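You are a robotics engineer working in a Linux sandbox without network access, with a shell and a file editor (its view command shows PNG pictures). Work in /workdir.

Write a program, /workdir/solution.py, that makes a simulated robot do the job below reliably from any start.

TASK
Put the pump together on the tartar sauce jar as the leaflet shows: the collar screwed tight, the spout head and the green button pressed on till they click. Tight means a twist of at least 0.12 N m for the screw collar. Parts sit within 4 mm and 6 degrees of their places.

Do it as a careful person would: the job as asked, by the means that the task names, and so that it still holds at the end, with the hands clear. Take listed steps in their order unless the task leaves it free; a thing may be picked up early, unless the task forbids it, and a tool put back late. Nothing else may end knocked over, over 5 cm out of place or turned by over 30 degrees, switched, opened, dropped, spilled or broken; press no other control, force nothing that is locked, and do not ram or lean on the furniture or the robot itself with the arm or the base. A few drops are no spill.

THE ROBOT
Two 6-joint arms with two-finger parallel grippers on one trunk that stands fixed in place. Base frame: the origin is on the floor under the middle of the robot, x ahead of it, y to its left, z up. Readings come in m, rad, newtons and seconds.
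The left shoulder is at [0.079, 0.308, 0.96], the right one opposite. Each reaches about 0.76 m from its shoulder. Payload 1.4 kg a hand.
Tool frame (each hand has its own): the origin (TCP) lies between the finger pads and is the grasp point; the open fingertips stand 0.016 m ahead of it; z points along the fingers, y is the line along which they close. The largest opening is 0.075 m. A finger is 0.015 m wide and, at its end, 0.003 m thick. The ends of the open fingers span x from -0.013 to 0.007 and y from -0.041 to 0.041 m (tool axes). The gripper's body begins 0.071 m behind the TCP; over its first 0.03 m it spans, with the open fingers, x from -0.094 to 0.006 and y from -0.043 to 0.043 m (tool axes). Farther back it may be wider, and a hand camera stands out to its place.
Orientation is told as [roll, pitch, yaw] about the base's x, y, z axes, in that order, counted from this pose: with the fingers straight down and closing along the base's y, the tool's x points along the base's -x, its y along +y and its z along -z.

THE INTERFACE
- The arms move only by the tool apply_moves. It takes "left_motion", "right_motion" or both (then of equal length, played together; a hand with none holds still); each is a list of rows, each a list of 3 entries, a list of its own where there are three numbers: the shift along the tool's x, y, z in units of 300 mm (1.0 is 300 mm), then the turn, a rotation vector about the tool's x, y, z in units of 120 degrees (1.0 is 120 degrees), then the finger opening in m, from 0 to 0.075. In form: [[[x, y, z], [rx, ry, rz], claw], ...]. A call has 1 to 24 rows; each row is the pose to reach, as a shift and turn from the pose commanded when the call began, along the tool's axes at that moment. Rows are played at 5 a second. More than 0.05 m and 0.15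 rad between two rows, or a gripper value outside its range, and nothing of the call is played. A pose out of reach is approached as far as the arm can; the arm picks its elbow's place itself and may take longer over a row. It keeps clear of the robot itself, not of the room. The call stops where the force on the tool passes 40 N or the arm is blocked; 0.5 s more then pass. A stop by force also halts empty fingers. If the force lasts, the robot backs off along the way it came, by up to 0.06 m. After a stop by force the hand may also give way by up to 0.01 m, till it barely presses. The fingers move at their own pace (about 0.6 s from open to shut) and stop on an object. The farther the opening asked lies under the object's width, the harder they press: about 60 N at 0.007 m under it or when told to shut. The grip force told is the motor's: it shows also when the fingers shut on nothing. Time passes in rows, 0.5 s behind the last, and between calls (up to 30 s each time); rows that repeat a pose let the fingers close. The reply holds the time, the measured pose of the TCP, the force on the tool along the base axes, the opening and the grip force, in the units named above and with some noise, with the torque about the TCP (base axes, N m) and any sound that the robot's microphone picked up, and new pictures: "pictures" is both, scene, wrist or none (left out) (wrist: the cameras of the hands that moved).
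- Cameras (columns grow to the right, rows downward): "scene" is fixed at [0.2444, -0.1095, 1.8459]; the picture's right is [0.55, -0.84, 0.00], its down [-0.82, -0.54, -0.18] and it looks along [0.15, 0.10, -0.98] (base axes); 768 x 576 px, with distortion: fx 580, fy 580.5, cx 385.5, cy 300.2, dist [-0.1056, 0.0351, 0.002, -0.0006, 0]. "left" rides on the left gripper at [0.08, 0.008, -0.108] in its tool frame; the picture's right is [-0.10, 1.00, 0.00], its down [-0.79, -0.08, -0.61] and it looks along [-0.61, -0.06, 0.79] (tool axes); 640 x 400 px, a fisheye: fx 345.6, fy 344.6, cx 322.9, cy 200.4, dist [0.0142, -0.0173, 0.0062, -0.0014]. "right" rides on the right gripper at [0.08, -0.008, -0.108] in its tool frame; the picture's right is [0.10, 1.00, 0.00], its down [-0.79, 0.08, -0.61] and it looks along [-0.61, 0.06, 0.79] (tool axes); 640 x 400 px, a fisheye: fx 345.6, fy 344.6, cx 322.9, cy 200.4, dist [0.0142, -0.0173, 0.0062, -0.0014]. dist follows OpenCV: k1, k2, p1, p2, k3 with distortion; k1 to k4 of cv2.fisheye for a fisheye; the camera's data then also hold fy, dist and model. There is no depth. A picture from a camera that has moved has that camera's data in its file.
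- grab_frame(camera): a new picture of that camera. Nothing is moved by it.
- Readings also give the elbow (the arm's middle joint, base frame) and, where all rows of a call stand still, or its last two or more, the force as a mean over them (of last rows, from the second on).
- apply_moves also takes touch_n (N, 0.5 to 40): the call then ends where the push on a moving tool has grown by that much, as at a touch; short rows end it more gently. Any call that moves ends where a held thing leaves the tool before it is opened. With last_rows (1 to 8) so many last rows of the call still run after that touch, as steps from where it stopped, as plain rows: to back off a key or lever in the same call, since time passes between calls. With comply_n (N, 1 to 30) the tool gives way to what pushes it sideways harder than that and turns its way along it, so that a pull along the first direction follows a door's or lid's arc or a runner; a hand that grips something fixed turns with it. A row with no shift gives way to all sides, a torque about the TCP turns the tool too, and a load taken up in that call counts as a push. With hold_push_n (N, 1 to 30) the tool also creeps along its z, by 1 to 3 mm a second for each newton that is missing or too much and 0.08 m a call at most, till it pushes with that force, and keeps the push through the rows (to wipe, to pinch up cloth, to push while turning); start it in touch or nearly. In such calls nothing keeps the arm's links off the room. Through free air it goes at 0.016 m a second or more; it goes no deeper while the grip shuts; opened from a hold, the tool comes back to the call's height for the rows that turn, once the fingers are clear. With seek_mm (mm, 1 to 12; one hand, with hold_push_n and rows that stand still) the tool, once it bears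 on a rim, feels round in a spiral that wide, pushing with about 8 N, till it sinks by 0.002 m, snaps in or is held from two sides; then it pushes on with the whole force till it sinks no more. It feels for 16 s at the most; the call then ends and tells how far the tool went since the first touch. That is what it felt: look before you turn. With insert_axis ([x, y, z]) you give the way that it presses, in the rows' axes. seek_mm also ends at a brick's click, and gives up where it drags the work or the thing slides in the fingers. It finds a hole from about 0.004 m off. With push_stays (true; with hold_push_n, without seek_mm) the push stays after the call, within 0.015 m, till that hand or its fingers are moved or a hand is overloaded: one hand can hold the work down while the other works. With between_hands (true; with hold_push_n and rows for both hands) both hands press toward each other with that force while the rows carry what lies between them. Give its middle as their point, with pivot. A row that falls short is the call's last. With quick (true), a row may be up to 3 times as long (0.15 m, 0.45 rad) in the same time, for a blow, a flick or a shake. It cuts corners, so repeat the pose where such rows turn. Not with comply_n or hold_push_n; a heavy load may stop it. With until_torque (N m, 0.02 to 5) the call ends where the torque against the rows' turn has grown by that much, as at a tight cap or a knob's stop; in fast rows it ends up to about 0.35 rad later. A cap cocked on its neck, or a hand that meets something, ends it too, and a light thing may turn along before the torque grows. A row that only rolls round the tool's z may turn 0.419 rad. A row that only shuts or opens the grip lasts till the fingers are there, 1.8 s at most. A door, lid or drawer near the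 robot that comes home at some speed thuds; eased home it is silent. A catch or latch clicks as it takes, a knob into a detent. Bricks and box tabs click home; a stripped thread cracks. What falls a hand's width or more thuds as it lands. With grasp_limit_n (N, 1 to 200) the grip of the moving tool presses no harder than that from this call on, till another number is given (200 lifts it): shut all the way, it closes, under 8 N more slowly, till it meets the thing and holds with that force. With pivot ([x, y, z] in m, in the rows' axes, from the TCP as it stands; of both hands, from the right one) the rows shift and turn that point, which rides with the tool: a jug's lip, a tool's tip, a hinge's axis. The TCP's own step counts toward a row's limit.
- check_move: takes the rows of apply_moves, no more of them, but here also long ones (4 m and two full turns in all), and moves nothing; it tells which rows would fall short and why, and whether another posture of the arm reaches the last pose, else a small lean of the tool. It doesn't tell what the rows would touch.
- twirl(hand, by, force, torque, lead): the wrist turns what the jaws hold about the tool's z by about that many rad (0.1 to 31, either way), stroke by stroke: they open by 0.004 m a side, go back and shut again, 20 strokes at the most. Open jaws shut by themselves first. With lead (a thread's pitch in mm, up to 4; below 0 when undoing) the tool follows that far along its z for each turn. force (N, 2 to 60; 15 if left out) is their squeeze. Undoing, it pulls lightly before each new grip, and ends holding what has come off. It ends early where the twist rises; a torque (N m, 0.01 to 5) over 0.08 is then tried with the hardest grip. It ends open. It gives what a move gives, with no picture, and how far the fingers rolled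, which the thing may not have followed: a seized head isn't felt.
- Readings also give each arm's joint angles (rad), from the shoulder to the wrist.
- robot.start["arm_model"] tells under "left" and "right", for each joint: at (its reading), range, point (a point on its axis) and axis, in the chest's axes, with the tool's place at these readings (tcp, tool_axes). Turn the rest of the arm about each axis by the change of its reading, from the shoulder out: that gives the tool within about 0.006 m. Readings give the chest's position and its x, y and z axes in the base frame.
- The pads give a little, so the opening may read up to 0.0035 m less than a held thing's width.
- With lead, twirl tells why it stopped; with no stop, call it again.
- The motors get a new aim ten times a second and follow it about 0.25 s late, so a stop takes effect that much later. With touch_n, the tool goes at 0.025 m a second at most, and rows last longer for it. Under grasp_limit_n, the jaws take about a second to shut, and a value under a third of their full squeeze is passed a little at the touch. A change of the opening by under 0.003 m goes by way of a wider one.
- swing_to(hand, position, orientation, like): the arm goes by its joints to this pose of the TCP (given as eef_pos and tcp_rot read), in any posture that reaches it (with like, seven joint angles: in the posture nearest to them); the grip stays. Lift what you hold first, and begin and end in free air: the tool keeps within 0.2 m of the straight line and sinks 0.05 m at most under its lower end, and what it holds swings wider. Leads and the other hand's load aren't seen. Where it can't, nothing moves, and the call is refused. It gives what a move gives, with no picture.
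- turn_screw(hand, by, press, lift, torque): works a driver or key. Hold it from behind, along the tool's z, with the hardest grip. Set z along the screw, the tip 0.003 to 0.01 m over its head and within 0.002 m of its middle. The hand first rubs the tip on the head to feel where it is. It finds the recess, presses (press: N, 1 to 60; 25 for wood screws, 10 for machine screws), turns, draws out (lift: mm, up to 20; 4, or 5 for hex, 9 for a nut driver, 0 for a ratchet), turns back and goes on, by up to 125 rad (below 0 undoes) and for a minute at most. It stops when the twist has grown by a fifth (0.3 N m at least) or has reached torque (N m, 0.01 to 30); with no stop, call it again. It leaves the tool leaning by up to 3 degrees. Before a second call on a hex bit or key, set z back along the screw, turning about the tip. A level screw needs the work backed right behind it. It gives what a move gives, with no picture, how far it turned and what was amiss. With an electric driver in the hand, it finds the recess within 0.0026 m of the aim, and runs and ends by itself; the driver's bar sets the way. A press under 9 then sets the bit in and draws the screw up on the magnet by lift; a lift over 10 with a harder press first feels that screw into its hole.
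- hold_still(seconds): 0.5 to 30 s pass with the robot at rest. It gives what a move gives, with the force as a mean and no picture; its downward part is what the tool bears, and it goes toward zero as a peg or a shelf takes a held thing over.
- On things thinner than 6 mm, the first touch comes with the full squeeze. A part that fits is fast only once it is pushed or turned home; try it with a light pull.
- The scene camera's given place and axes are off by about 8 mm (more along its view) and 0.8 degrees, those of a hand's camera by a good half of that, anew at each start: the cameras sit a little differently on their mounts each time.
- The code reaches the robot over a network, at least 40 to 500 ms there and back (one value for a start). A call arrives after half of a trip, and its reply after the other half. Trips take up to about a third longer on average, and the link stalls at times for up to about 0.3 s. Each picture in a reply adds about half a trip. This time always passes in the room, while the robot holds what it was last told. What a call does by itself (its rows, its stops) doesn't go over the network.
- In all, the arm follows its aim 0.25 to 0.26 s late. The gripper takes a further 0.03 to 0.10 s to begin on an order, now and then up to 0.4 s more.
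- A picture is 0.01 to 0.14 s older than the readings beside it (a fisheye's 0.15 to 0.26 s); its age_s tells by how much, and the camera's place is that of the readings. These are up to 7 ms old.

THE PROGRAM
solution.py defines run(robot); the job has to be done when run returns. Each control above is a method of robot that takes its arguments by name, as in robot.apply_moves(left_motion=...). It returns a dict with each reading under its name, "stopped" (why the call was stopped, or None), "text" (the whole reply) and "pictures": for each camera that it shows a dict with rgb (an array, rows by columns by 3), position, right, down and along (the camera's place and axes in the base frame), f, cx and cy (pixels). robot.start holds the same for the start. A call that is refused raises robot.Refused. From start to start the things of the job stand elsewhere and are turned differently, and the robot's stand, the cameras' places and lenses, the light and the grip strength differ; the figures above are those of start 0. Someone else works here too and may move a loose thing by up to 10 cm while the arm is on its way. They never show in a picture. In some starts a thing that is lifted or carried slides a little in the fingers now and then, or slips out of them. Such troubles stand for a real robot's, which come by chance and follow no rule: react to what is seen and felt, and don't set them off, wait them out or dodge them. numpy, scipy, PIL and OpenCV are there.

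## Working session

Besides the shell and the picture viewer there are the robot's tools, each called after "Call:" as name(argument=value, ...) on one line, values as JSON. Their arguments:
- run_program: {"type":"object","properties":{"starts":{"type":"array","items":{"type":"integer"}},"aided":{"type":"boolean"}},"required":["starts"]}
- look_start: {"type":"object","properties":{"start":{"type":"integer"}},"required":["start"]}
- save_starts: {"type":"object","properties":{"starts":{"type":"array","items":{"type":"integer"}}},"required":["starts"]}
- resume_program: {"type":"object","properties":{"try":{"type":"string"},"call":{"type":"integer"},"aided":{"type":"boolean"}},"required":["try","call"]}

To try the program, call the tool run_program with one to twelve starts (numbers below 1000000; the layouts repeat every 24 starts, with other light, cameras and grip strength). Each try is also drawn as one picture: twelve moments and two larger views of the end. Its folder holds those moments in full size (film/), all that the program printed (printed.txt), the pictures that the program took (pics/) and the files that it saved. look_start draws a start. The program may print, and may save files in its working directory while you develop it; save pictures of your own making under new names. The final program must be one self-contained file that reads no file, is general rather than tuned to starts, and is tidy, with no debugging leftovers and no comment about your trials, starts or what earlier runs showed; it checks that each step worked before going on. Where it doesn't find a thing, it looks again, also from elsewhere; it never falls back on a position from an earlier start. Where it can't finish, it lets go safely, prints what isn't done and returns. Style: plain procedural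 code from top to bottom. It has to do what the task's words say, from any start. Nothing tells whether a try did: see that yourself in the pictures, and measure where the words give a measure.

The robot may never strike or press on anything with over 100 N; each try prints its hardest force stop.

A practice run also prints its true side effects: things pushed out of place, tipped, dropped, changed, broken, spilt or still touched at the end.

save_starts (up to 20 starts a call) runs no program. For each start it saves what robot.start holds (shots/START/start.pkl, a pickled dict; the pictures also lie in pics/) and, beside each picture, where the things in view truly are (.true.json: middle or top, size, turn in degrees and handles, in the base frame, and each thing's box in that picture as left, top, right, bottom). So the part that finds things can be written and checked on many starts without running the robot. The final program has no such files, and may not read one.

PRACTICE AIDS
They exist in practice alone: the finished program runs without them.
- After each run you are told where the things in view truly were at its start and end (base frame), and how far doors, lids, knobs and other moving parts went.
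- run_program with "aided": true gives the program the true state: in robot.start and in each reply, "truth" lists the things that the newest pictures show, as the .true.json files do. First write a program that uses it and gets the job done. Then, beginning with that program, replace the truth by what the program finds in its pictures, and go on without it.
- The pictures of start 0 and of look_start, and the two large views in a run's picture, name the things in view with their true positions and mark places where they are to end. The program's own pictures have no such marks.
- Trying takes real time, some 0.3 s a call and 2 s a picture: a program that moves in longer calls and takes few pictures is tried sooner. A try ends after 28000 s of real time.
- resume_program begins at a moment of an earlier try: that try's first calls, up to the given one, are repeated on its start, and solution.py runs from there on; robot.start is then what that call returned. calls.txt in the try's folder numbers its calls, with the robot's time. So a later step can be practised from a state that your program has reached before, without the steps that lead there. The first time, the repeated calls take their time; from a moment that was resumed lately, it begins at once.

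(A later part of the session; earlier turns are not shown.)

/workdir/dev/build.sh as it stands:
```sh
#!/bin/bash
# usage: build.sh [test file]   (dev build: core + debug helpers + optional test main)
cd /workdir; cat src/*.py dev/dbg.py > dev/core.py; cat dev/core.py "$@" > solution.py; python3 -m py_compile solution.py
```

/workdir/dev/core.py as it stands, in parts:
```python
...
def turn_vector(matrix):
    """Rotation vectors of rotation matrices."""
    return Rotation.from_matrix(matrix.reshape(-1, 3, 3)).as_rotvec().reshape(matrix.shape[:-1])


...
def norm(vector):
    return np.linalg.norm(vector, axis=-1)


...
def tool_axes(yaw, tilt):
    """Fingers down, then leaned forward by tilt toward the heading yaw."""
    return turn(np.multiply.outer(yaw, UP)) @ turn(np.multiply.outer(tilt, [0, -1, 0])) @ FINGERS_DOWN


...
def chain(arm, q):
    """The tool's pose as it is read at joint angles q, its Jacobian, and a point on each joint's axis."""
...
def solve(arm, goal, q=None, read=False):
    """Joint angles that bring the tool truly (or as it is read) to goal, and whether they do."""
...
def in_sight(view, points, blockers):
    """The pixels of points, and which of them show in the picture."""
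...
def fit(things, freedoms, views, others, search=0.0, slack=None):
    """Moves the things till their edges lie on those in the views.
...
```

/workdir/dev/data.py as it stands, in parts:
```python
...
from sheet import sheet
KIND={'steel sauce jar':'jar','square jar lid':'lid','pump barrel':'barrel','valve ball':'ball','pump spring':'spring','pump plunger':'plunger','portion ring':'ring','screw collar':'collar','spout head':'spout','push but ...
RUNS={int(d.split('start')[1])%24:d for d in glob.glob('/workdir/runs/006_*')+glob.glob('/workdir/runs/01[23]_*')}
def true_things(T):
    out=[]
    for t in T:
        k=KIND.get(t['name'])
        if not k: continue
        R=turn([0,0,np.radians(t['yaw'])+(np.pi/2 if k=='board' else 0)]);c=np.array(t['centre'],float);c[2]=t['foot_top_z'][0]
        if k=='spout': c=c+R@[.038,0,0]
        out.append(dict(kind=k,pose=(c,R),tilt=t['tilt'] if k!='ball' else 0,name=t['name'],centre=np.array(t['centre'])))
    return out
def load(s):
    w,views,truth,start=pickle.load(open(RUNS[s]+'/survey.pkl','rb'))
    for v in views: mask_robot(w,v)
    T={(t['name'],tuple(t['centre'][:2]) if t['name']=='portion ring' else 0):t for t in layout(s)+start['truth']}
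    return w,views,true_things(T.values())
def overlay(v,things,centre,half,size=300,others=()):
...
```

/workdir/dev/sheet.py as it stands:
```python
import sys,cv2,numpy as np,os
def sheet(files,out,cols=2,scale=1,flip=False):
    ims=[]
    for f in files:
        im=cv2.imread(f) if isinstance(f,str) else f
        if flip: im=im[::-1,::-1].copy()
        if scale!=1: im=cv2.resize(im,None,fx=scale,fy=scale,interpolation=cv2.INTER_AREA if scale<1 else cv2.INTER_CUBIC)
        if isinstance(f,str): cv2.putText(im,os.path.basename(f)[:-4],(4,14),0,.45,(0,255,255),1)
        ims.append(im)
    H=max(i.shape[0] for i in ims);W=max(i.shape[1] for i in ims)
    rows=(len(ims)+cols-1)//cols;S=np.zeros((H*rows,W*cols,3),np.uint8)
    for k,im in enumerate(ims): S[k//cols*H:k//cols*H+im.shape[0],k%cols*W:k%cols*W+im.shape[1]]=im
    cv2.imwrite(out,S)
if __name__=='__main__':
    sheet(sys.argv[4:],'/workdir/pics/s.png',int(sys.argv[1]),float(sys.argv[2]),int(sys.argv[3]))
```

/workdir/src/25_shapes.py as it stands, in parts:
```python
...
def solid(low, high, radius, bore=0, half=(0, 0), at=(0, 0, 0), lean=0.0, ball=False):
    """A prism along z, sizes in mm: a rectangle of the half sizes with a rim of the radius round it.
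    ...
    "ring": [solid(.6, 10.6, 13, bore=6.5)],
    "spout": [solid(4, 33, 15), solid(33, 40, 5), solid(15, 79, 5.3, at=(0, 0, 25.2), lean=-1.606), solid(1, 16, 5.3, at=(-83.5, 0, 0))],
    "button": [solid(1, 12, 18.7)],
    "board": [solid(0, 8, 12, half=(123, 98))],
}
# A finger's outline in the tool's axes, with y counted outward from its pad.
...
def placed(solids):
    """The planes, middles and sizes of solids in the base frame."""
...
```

View /workdir/pics/s.png

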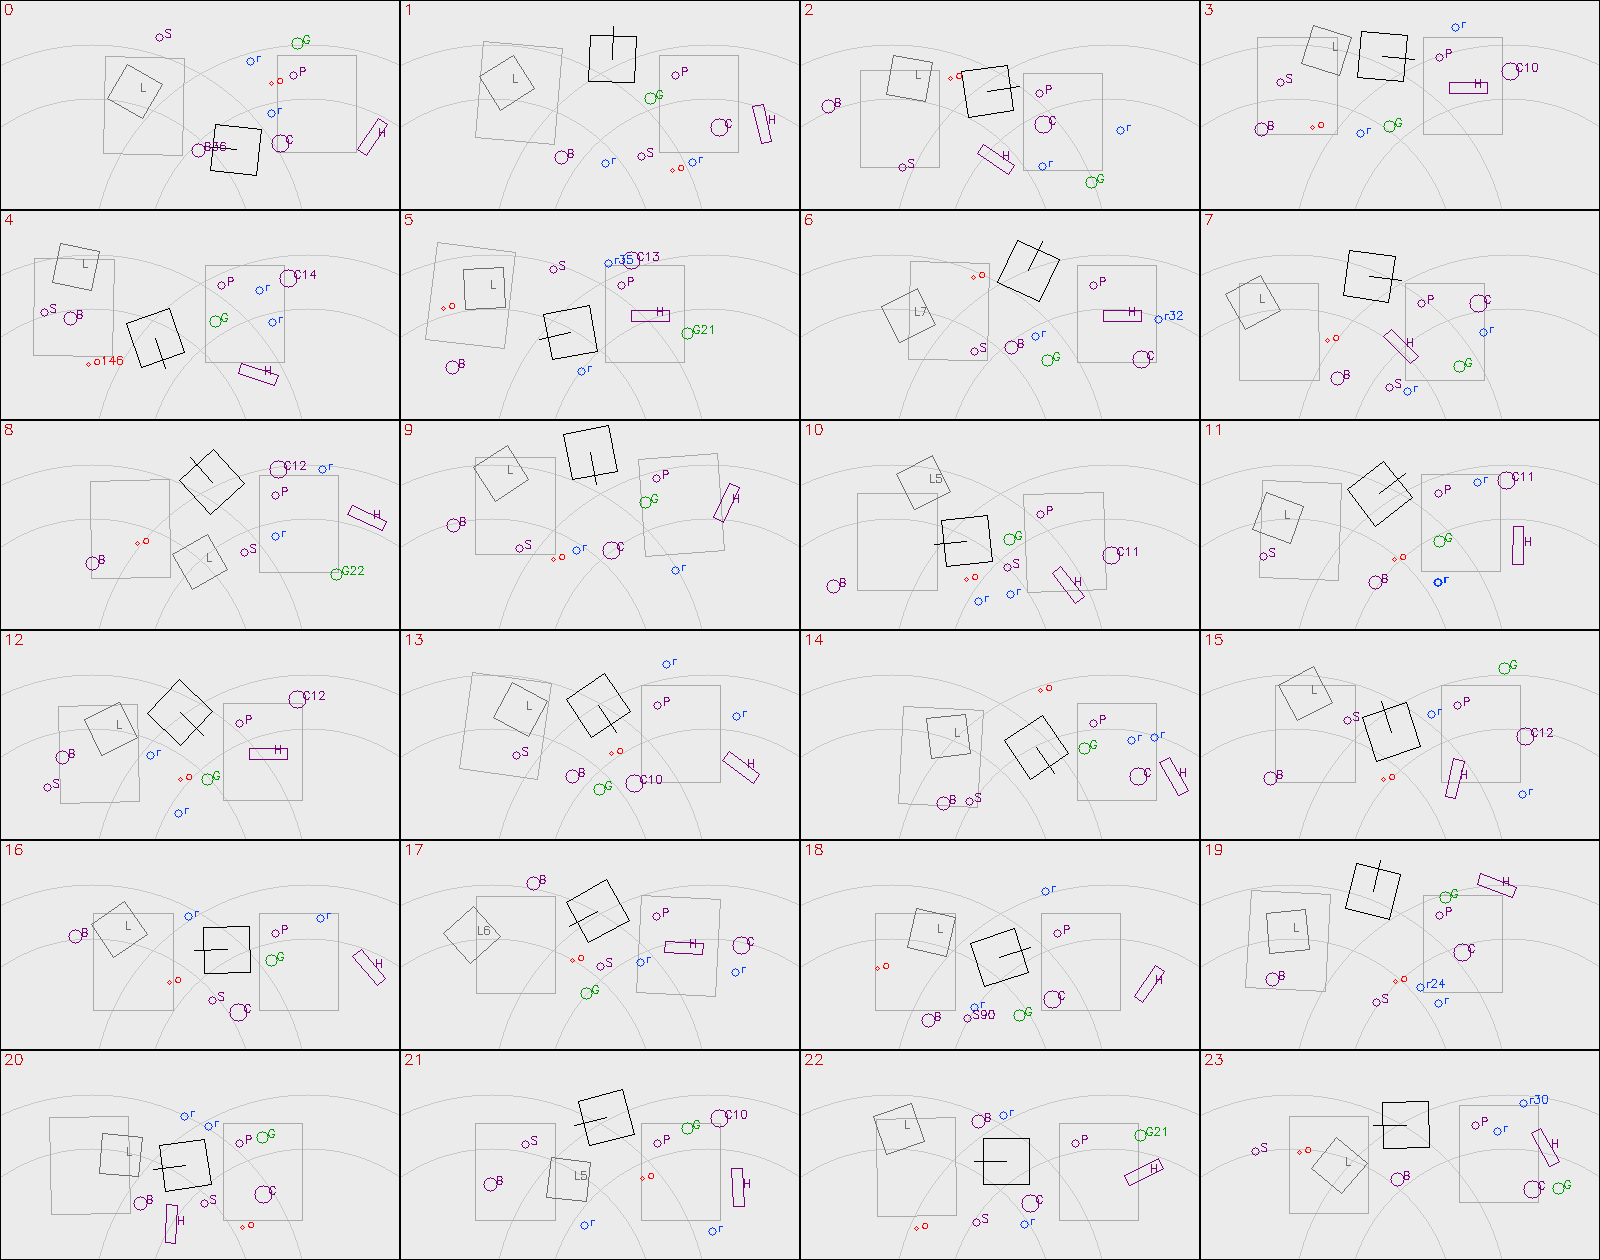

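View /workdir/pics/leaf0.png

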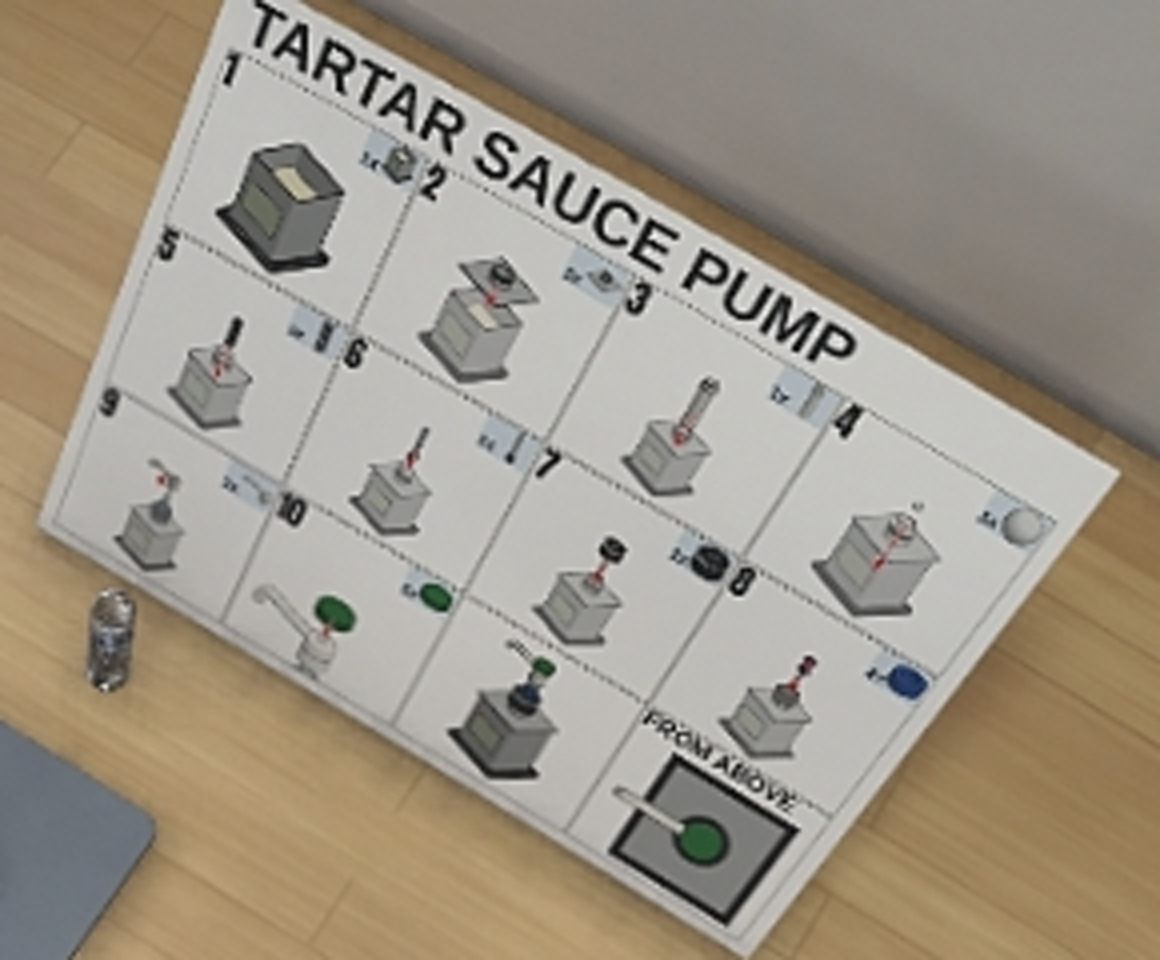

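```bash
cd /workdir/dev; cat t_e3.py t_survey.py; timeout 100 python3 - <<'E'
from data import *
w,views,T=load(1)
a=w['arms']['right']
np.set_printoptions(precision=3)
print(a['range'],a['axes'])
q,ok=solve(a,(np.array([.45,-.3,.9]),tool_axes(0,0)));print(q,ok)
p,J,P=chain(a,q);print(p[0]);print((P-p[0])@p[1]);print(P)
for yaw in (-2,-1,1,2): print(yaw,solve(a,(np.array([.45,-.3,.9]),tool_axes(yaw,0))))
for r in (.3,.4,.45,.48,.5): print(r,solve(a,(np.array([.06+r,-.3,.9]),tool_axes(0,0))))
for z in (.76,.9,.96,1.0,1.04):
  print(z,[max([r for r in np.arange(.3,.8,.01) if solve(a,(np.array([.06+r,-.3,z]),tool_axes(0,t)))[1]]+[0]).__round__(2) for t in np.radians([0,10,20,30,40,50,60])])
E
cat ../runs/010_start1/calls.txt | head -20; tail -3 ../runs/010_start1/calls.txt
```

```text
def run(robot):
    world = resume(robot, "006_start1/survey")
    A = world["arms"]
    def park(n): go(world, n, (.27, .4 * A[n]["side"], 1.0), tool_axes(0., .1), opening=None)
    parts = [("barrel", "left", (.346, .106, .866), .042), ("lid", "left", (.554, .259, .782), .044), ("collar", "right", (.429, -.332, .776), .054),
             ("spout", "right", (.439 - .038 * np.cos(.227), -.451 - .038 * np.sin(.227), .771), .03), ("button", "right", (.51, -.14, .759), .038),
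             ("plunger", "right", (.575, -.21, .845), .012), ("ring", "right", (.332, -.258, .758), .026), ("spring", "right", (.348, -.116, .80), .023), ("ball", "right", (.311, -.202, .758), .014)]
    try:
        for tag, n, p, w in parts[5:] + parts[4:5]:
            o = "left" if n == "right" else "right"; s = A[n]["side"]
            park(n); park(o)
            back_ = dev_pick(world, n, p, w, yaw=-.9 if tag == "button" else -.2 if tag == "plunger" else None)
            A[o]["opening"] = WIDE
            H = np.array([.37, .08 * s, 1.02 if tag in ("barrel", "plunger") else .98])
            go(world, n, H, tool_axes(-.63 * s, .15)); snap(world, n, tag)
            T = tool_pose(A[n])[0] - [0, 0, .035 if tag in ("barrel", "plunger", "spring") else .012]
            for dist, az, el in [(.19, .95, .3), (.19, .95, -.1)]:
                eye = T - dist * np.cos(el) * heading(np.array(az * s)) + UP * dist * np.sin(el)
                go(world, o, *cam_at(A[o], eye, T)); snap(world, o, tag)
            go(world, n, H, tool_axes(-1.1 * s, 1.0)); snap(world, o, tag)
            go(world, n, H, tool_axes(-.63 * s, .15))
            park(o)
            dev_put(world, n, *back_)
    finally:
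        dump("shots", bare(world))
def run(robot):
    world = new_world(robot)
    for arm in world["arms"].values():
        p, R = arm["tool"]
        swing(world, arm, solve(arm, (np.array([.3, .42 * arm["side"], 1.0]), tool_axes(0., .1)))[0])
    t = _time.process_time()
    views = look_round(world)
    note("cpu", _time.process_time() - t, [v["ties"] for v in views], len(world["marks"]))
    for v in views: note(v["name"], pose_error(expected_pose(world, v), v["pose"]) * 1e3)
    for a in world["arms"].values(): note(a["errors"] * 1e3, a["lag"] * 1e3)
    paths = {n: joint_line(a, a["q"], solve(a, (np.array([.2, .5 * a["side"], 1.0]), tool_axes(0.3 * a["side"], .1)))[0]) for n, a in world["arms"].items()}
    r = follow(world, paths, pictures="scene")
    v = new_view(world, "scene", r["pictures"]["scene"]); register(world, [v], .01); note("scene", v["ties"], pose_error(v["given"], v["pose"]) * 1e3)
    dump("survey", (bare(world), views + [v], r.get("truth"), {k: x for k, x in robot.start.items() if k != "pictures"}))
[[-2.583  3.019]
 [-1.536  2.059]
 [ 0.035  3.054]
 [-1.536  1.536]
 [ 0.035  3.107]
 [-2.059  2.059]] [[ 0.     0.     1.   ]
 [-0.409  0.913  0.   ]
 [-0.409  0.913  0.   ]
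 [-0.409  0.913  0.   ]
 [-0.913 -0.409  0.003]
 [-0.007  0.009 -1.   ]]
[-0.005  0.669  1.252  1.214  1.56  -0.025] True
[ 0.452 -0.301  0.899]
[[ 0.392  0.009 -0.023]
 [ 0.372  0.009 -0.064]
 [ 0.206  0.007 -0.27 ]
 [-0.044  0.001 -0.24 ]
 [-0.084 -0.001 -0.166]
 [-0.044 -0.    -0.131]]
[[ 0.06  -0.3    0.919]
 [ 0.08  -0.3    0.96 ]
 [ 0.244 -0.301  1.167]
 [ 0.494 -0.302  1.139]
 [ 0.534 -0.302  1.066]
 [ 0.495 -0.302  1.03 ]]
-2 (array([-0.107,  0.425,  1.632,  1.071,  1.562,  1.873]), np.True_)
-1 (array([-0.092,  0.586,  1.387,  1.159,  1.559,  0.888]), np.True_)
1 (array([ 0.085,  0.596,  1.371,  1.17 ,  1.564, -0.935]), np.True_)
2 (array([ 0.106,  0.436,  1.617,  1.083,  1.568, -1.915]), np.True_)
0.3 (array([-0.006,  0.321,  1.778,  1.038,  1.56 , -0.026]), np.True_)
0.4 (array([-0.004,  0.714,  1.176,  1.245,  1.56 , -0.025]), np.True_)
0.45 (array([-0.004,  1.02 ,  0.626,  1.486,  1.56 , -0.024]), np.False_)
0.48 (array([-0.004,  1.118,  0.435,  1.414,  1.56 , -0.024]), np.False_)
0.5 (array([-0.004,  1.129,  0.435,  1.361,  1.56 , -0.024]), np.False_)
0.76 [np.float64(0.49), np.float64(0.53), np.float64(0.57), np.float64(0.61), np.float64(0.65), np.float64(0.68), np.float64(0.71)]
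0.9 [np.float64(0.44), np.float64(0.5), np.float64(0.54), np.float64(0.58), np.float64(0.63), np.float64(0.67), np.float64(0.7)]
0.96 [np.float64(0.39), np.float64(0.46), np.float64(0.51), np.float64(0.56), np.float64(0.6), np.float64(0.65), np.float64(0.69)]
1.0 [np.float64(0.33), np.float64(0.42), np.float64(0.49), np.float64(0.54), np.float64(0.58), np.float64(0.63), np.float64(0.67)]
1.04 [0, np.float64(0.36), np.float64(0.45), np.float64(0.51), np.float64(0.56), np.float64(0.61), np.float64(0.66)]
1 1.7 s swing_to
2 3.5 s swing_to
3 7.4 s apply_moves
4 10.5 s apply_moves
5 14.0 s apply_moves
6 18.1 s apply_moves
7 21.8 s apply_moves
8 25.9 s apply_moves
9 29.2 s apply_moves
10 32.3 s apply_moves
11 55.6 s apply_moves
12 58.1 s apply_moves
13 60.5 s apply_moves
14 64.2 s apply_moves
15 66.3 s apply_moves
16 66.7 s grab_frame
17 69.3 s apply_moves
18 70.6 s apply_moves
19 72.0 s apply_moves
20 75.1 s apply_moves
189 425.3 s grab_frame
190 426.6 s apply_moves
191 427.7 s apply_moves
```

```bash
cd /workdir; python3 - <<'E'
import re
s=open('src/25_shapes.py').read()
s=s.replace('''    "spout": [solid(4, 33, 15), solid(33, 40, 5), solid(15, 79, 5.3, at=(0, 0, 25.2), lean=-1.606), solid(1, 16, 5.3, at=(-83.5, 0, 0))],
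    "button": [solid(1, 12, 18.7)],
    "board": [solid(0, 8, 12, half=(123, 98))],
''','''    "spout": [solid(0, 29.5, 14.8), solid(29.5, 38.5, 4.8), solid(15, 79, 5.5, at=(0, 0, 22), lean=-1.6), solid(1, 15.5, 5.5, at=(-82.5, 0, 0))],
    "button": [solid(1, 12, 18.7)],
    "pump board": [solid(0, 8, 12, half=(123, 98)), solid(8, 30, 20.5, bore=16.5, at=(-75, 65, 0)), solid(8, 30, 8, at=(-75, -5, 0)), solid(8, 19, 8, at=(-75, -68, 0))],
    "spout board": [solid(0, 8, 12, half=(123, 98)), solid(8, 18, 16, at=(80, 65, 0)), solid(8, 19, 5.5, at=(-5, -55, 0))],
''')
open('src/25_shapes.py','w').write(s)
s=open('dev/data.py').read()
s=s.replace("'grey pump board':'board','grey spout board':'board'","'grey pump board':'pump board','grey spout board':'spout board'").replace("if k=='board'","if 'board' in k")
open('dev/data.py','w').write(s)
E
dev/build.sh; cd dev; cat dims.py; timeout 200 python3 - <<'E'
from data import *
ims=[]
for s in (1,9):
    w,views,T=load(s)
    for k in ('pump board','spout board','spout'):
        t=[t for t in T if t['kind']==k][0];O=[o for o in T if o is not t]
        F=np.eye(6)[:,[0,1,5]]*[.004,.004,.03] if k!='spout' else np.eye(6)*[.003,.003,.003,.05,.05,.05]
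        fit([t],[F],views[:16],O,search=.006);print(k,t['score'],t['pose'][0],turn_vector(t['pose'][1]))
        c=t['pose'][0]+t['pose'][1]@{'pump board':[-.075,0,.02],'spout board':[.04,0,.02],'spout':[-.035,0,.02]}[k]
        vs=sorted([v for v in views[:16] if in_sight(v,c[None]+[0,0,.02],placed(v['solids']))[1][0]],key=lambda v:norm(v['pose'][0]-c))
        for v in vs[:2]: ims.append(overlay(v,[t],c,(.1 if k!='spout' else .06)*345/norm(v['pose'][0]-c),400,O))
sheet(ims,'/workdir/pics/s.png',4)
E
```

```text
from data import *
import sys
M={
'jar':(lambda f,fh,fr,b,br,t,h:[solid(0,fh,fr,half=(f-fr,)*2),solid(fh,h,br,bore=br-t,half=(b-br,)*2)],[64,8,5,50,6,2,125]),
'lid':(lambda z0,z1,a,r,b,h,p:[solid(z0,z1,.5,half=(a-.5,)*2),solid(z1,h,r,bore=b),solid(0,z0,1,half=(p-1,)*2)],[7,10,55.5,21.5,18,35,46]),
'barrel':(lambda z0,r,z1,z2,f,t,b,h:[solid(z0,z1,r),solid(z1,z2,f),solid(z2,h,t,bore=b)],[3,15.5,120,123,21,16,13,134]),
'spring':(lambda z0,h,r:[solid(z0,h,r)],[0,70,11.5]),
'plunger':(lambda z,r,h,q:[solid(0,z,r),solid(z,h,q)],[20,11.5,105,6]),
'collar':(lambda z0,h,r,b:[solid(z0,h,r,bore=b)],[0,31,27,7.5]),
'ring':(lambda z0,h,r,b:[solid(z0,h,r,bore=b)],[0,11,13,7]),
'spout':(lambda z,r,p,l,a,az,le,nx,n0:[solid(0,z,r),solid(z,38.5,p),solid(r,l,a,at=(0,0,az),lean=le/50),solid(n0,n0+9,a,at=(nx,0,0))],[29.5,15,5,78,5.5,22,-80,-84,2]),
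'button':(lambda z0,h,r:[solid(z0,h,r)],[0,12,19]),
'ball':(lambda r:[solid(0,2*r,r,ball=True)],[7]),
}
D=[load(s) for s in (1,2,4,9,14,17,20,22)]
for w,views,T in D:
    d=[]
    for t in T:
        if t['kind'] in('ring','collar','barrel') and t['tilt']<1:
            u=dict(t);fit([u],[np.diag([.003,.003,.001,0,0,0])[:,:3]],views[:16],[o for o in T if o is not t],.006);d.append(u['pose'][0]-t['pose'][0])
    d=np.median(d,0)*[1,1,0]
    for t in T: t['pose']=(t['pose'][0]+d,t['pose'][1])
for kind in sys.argv[1:]:
    make,p=M[kind];p=np.array(p,float);SHAPES[kind]=make(*p)
    items=[]
    for w,views,T in D:
        for t in T:
            if t['kind']==kind and t['tilt']<=(3 if kind=='spout' else 0):
                items.append((t,sorted(views[:16],key=lambda v:-len(trace(v,t,[],.001)['scale'])/norm(t['pose'][0]-v['pose'][0])**1.5)[:5],[o for o in T if o is not t]))
    def score(p,blur):
        SHAPES[kind]=make(*p);a=n=0
        for t,vs,o in items[:8]:
            for v in vs:
                f=trace(v,t,[],.002);a+=agreement(f,np.zeros(len(f['scale'])),blur)[0].max(1).sum();n+=len(f['scale'])
        return a/n
    for rnd,(st,blur) in enumerate([(1.5,.001),(.7,.0004),(.3,0)]):
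        SHAPES[kind]=make(*p)
        for t,vs,o in items:
            F=np.diag([.002,.002,.003 if kind=='spout' else .0002,.0005,.03 if kind=='spout' else .0005,.02])
            fit([t],[F],vs,o,slack=[np.diag([.0003]*3+[.001]*3)]*0 or None)
        for k in range(len(p)):
            c=[score(p+np.eye(len(p))[k]*st*m,blur) for m in(-2,-1,0,1,2)];p[k]+=st*(np.argmax(c)-2)
    print([(np.round((t['pose'][0][2]-.74)*1e3,1),np.round(t['pose'][1][2,0],3)) for t,_,_ in items])
    print(kind,p,round(max(c),3),flush=True)
pump board 0.41970510707663883 [0.52 0.23 0.74] [ 0.    0.   -0.09]
spout board 0.4407206768950107 [ 0.49 -0.27  0.74] [0. 0. 0.]
spout 0.43662684225842796 [ 0.47 -0.44  0.74] [-0.02 -0.02  0.22]
pump board 0.4136831696371326 [0.55 0.24 0.74] [0.   0.   0.01]
spout board 0.45957779135833715 [ 0.56 -0.22  0.74] [0.   0.   0.07]
spout 0.19259682910203849 [ 0.59 -0.37  0.73] [ 0.02  0.05 -0.5 ]
```

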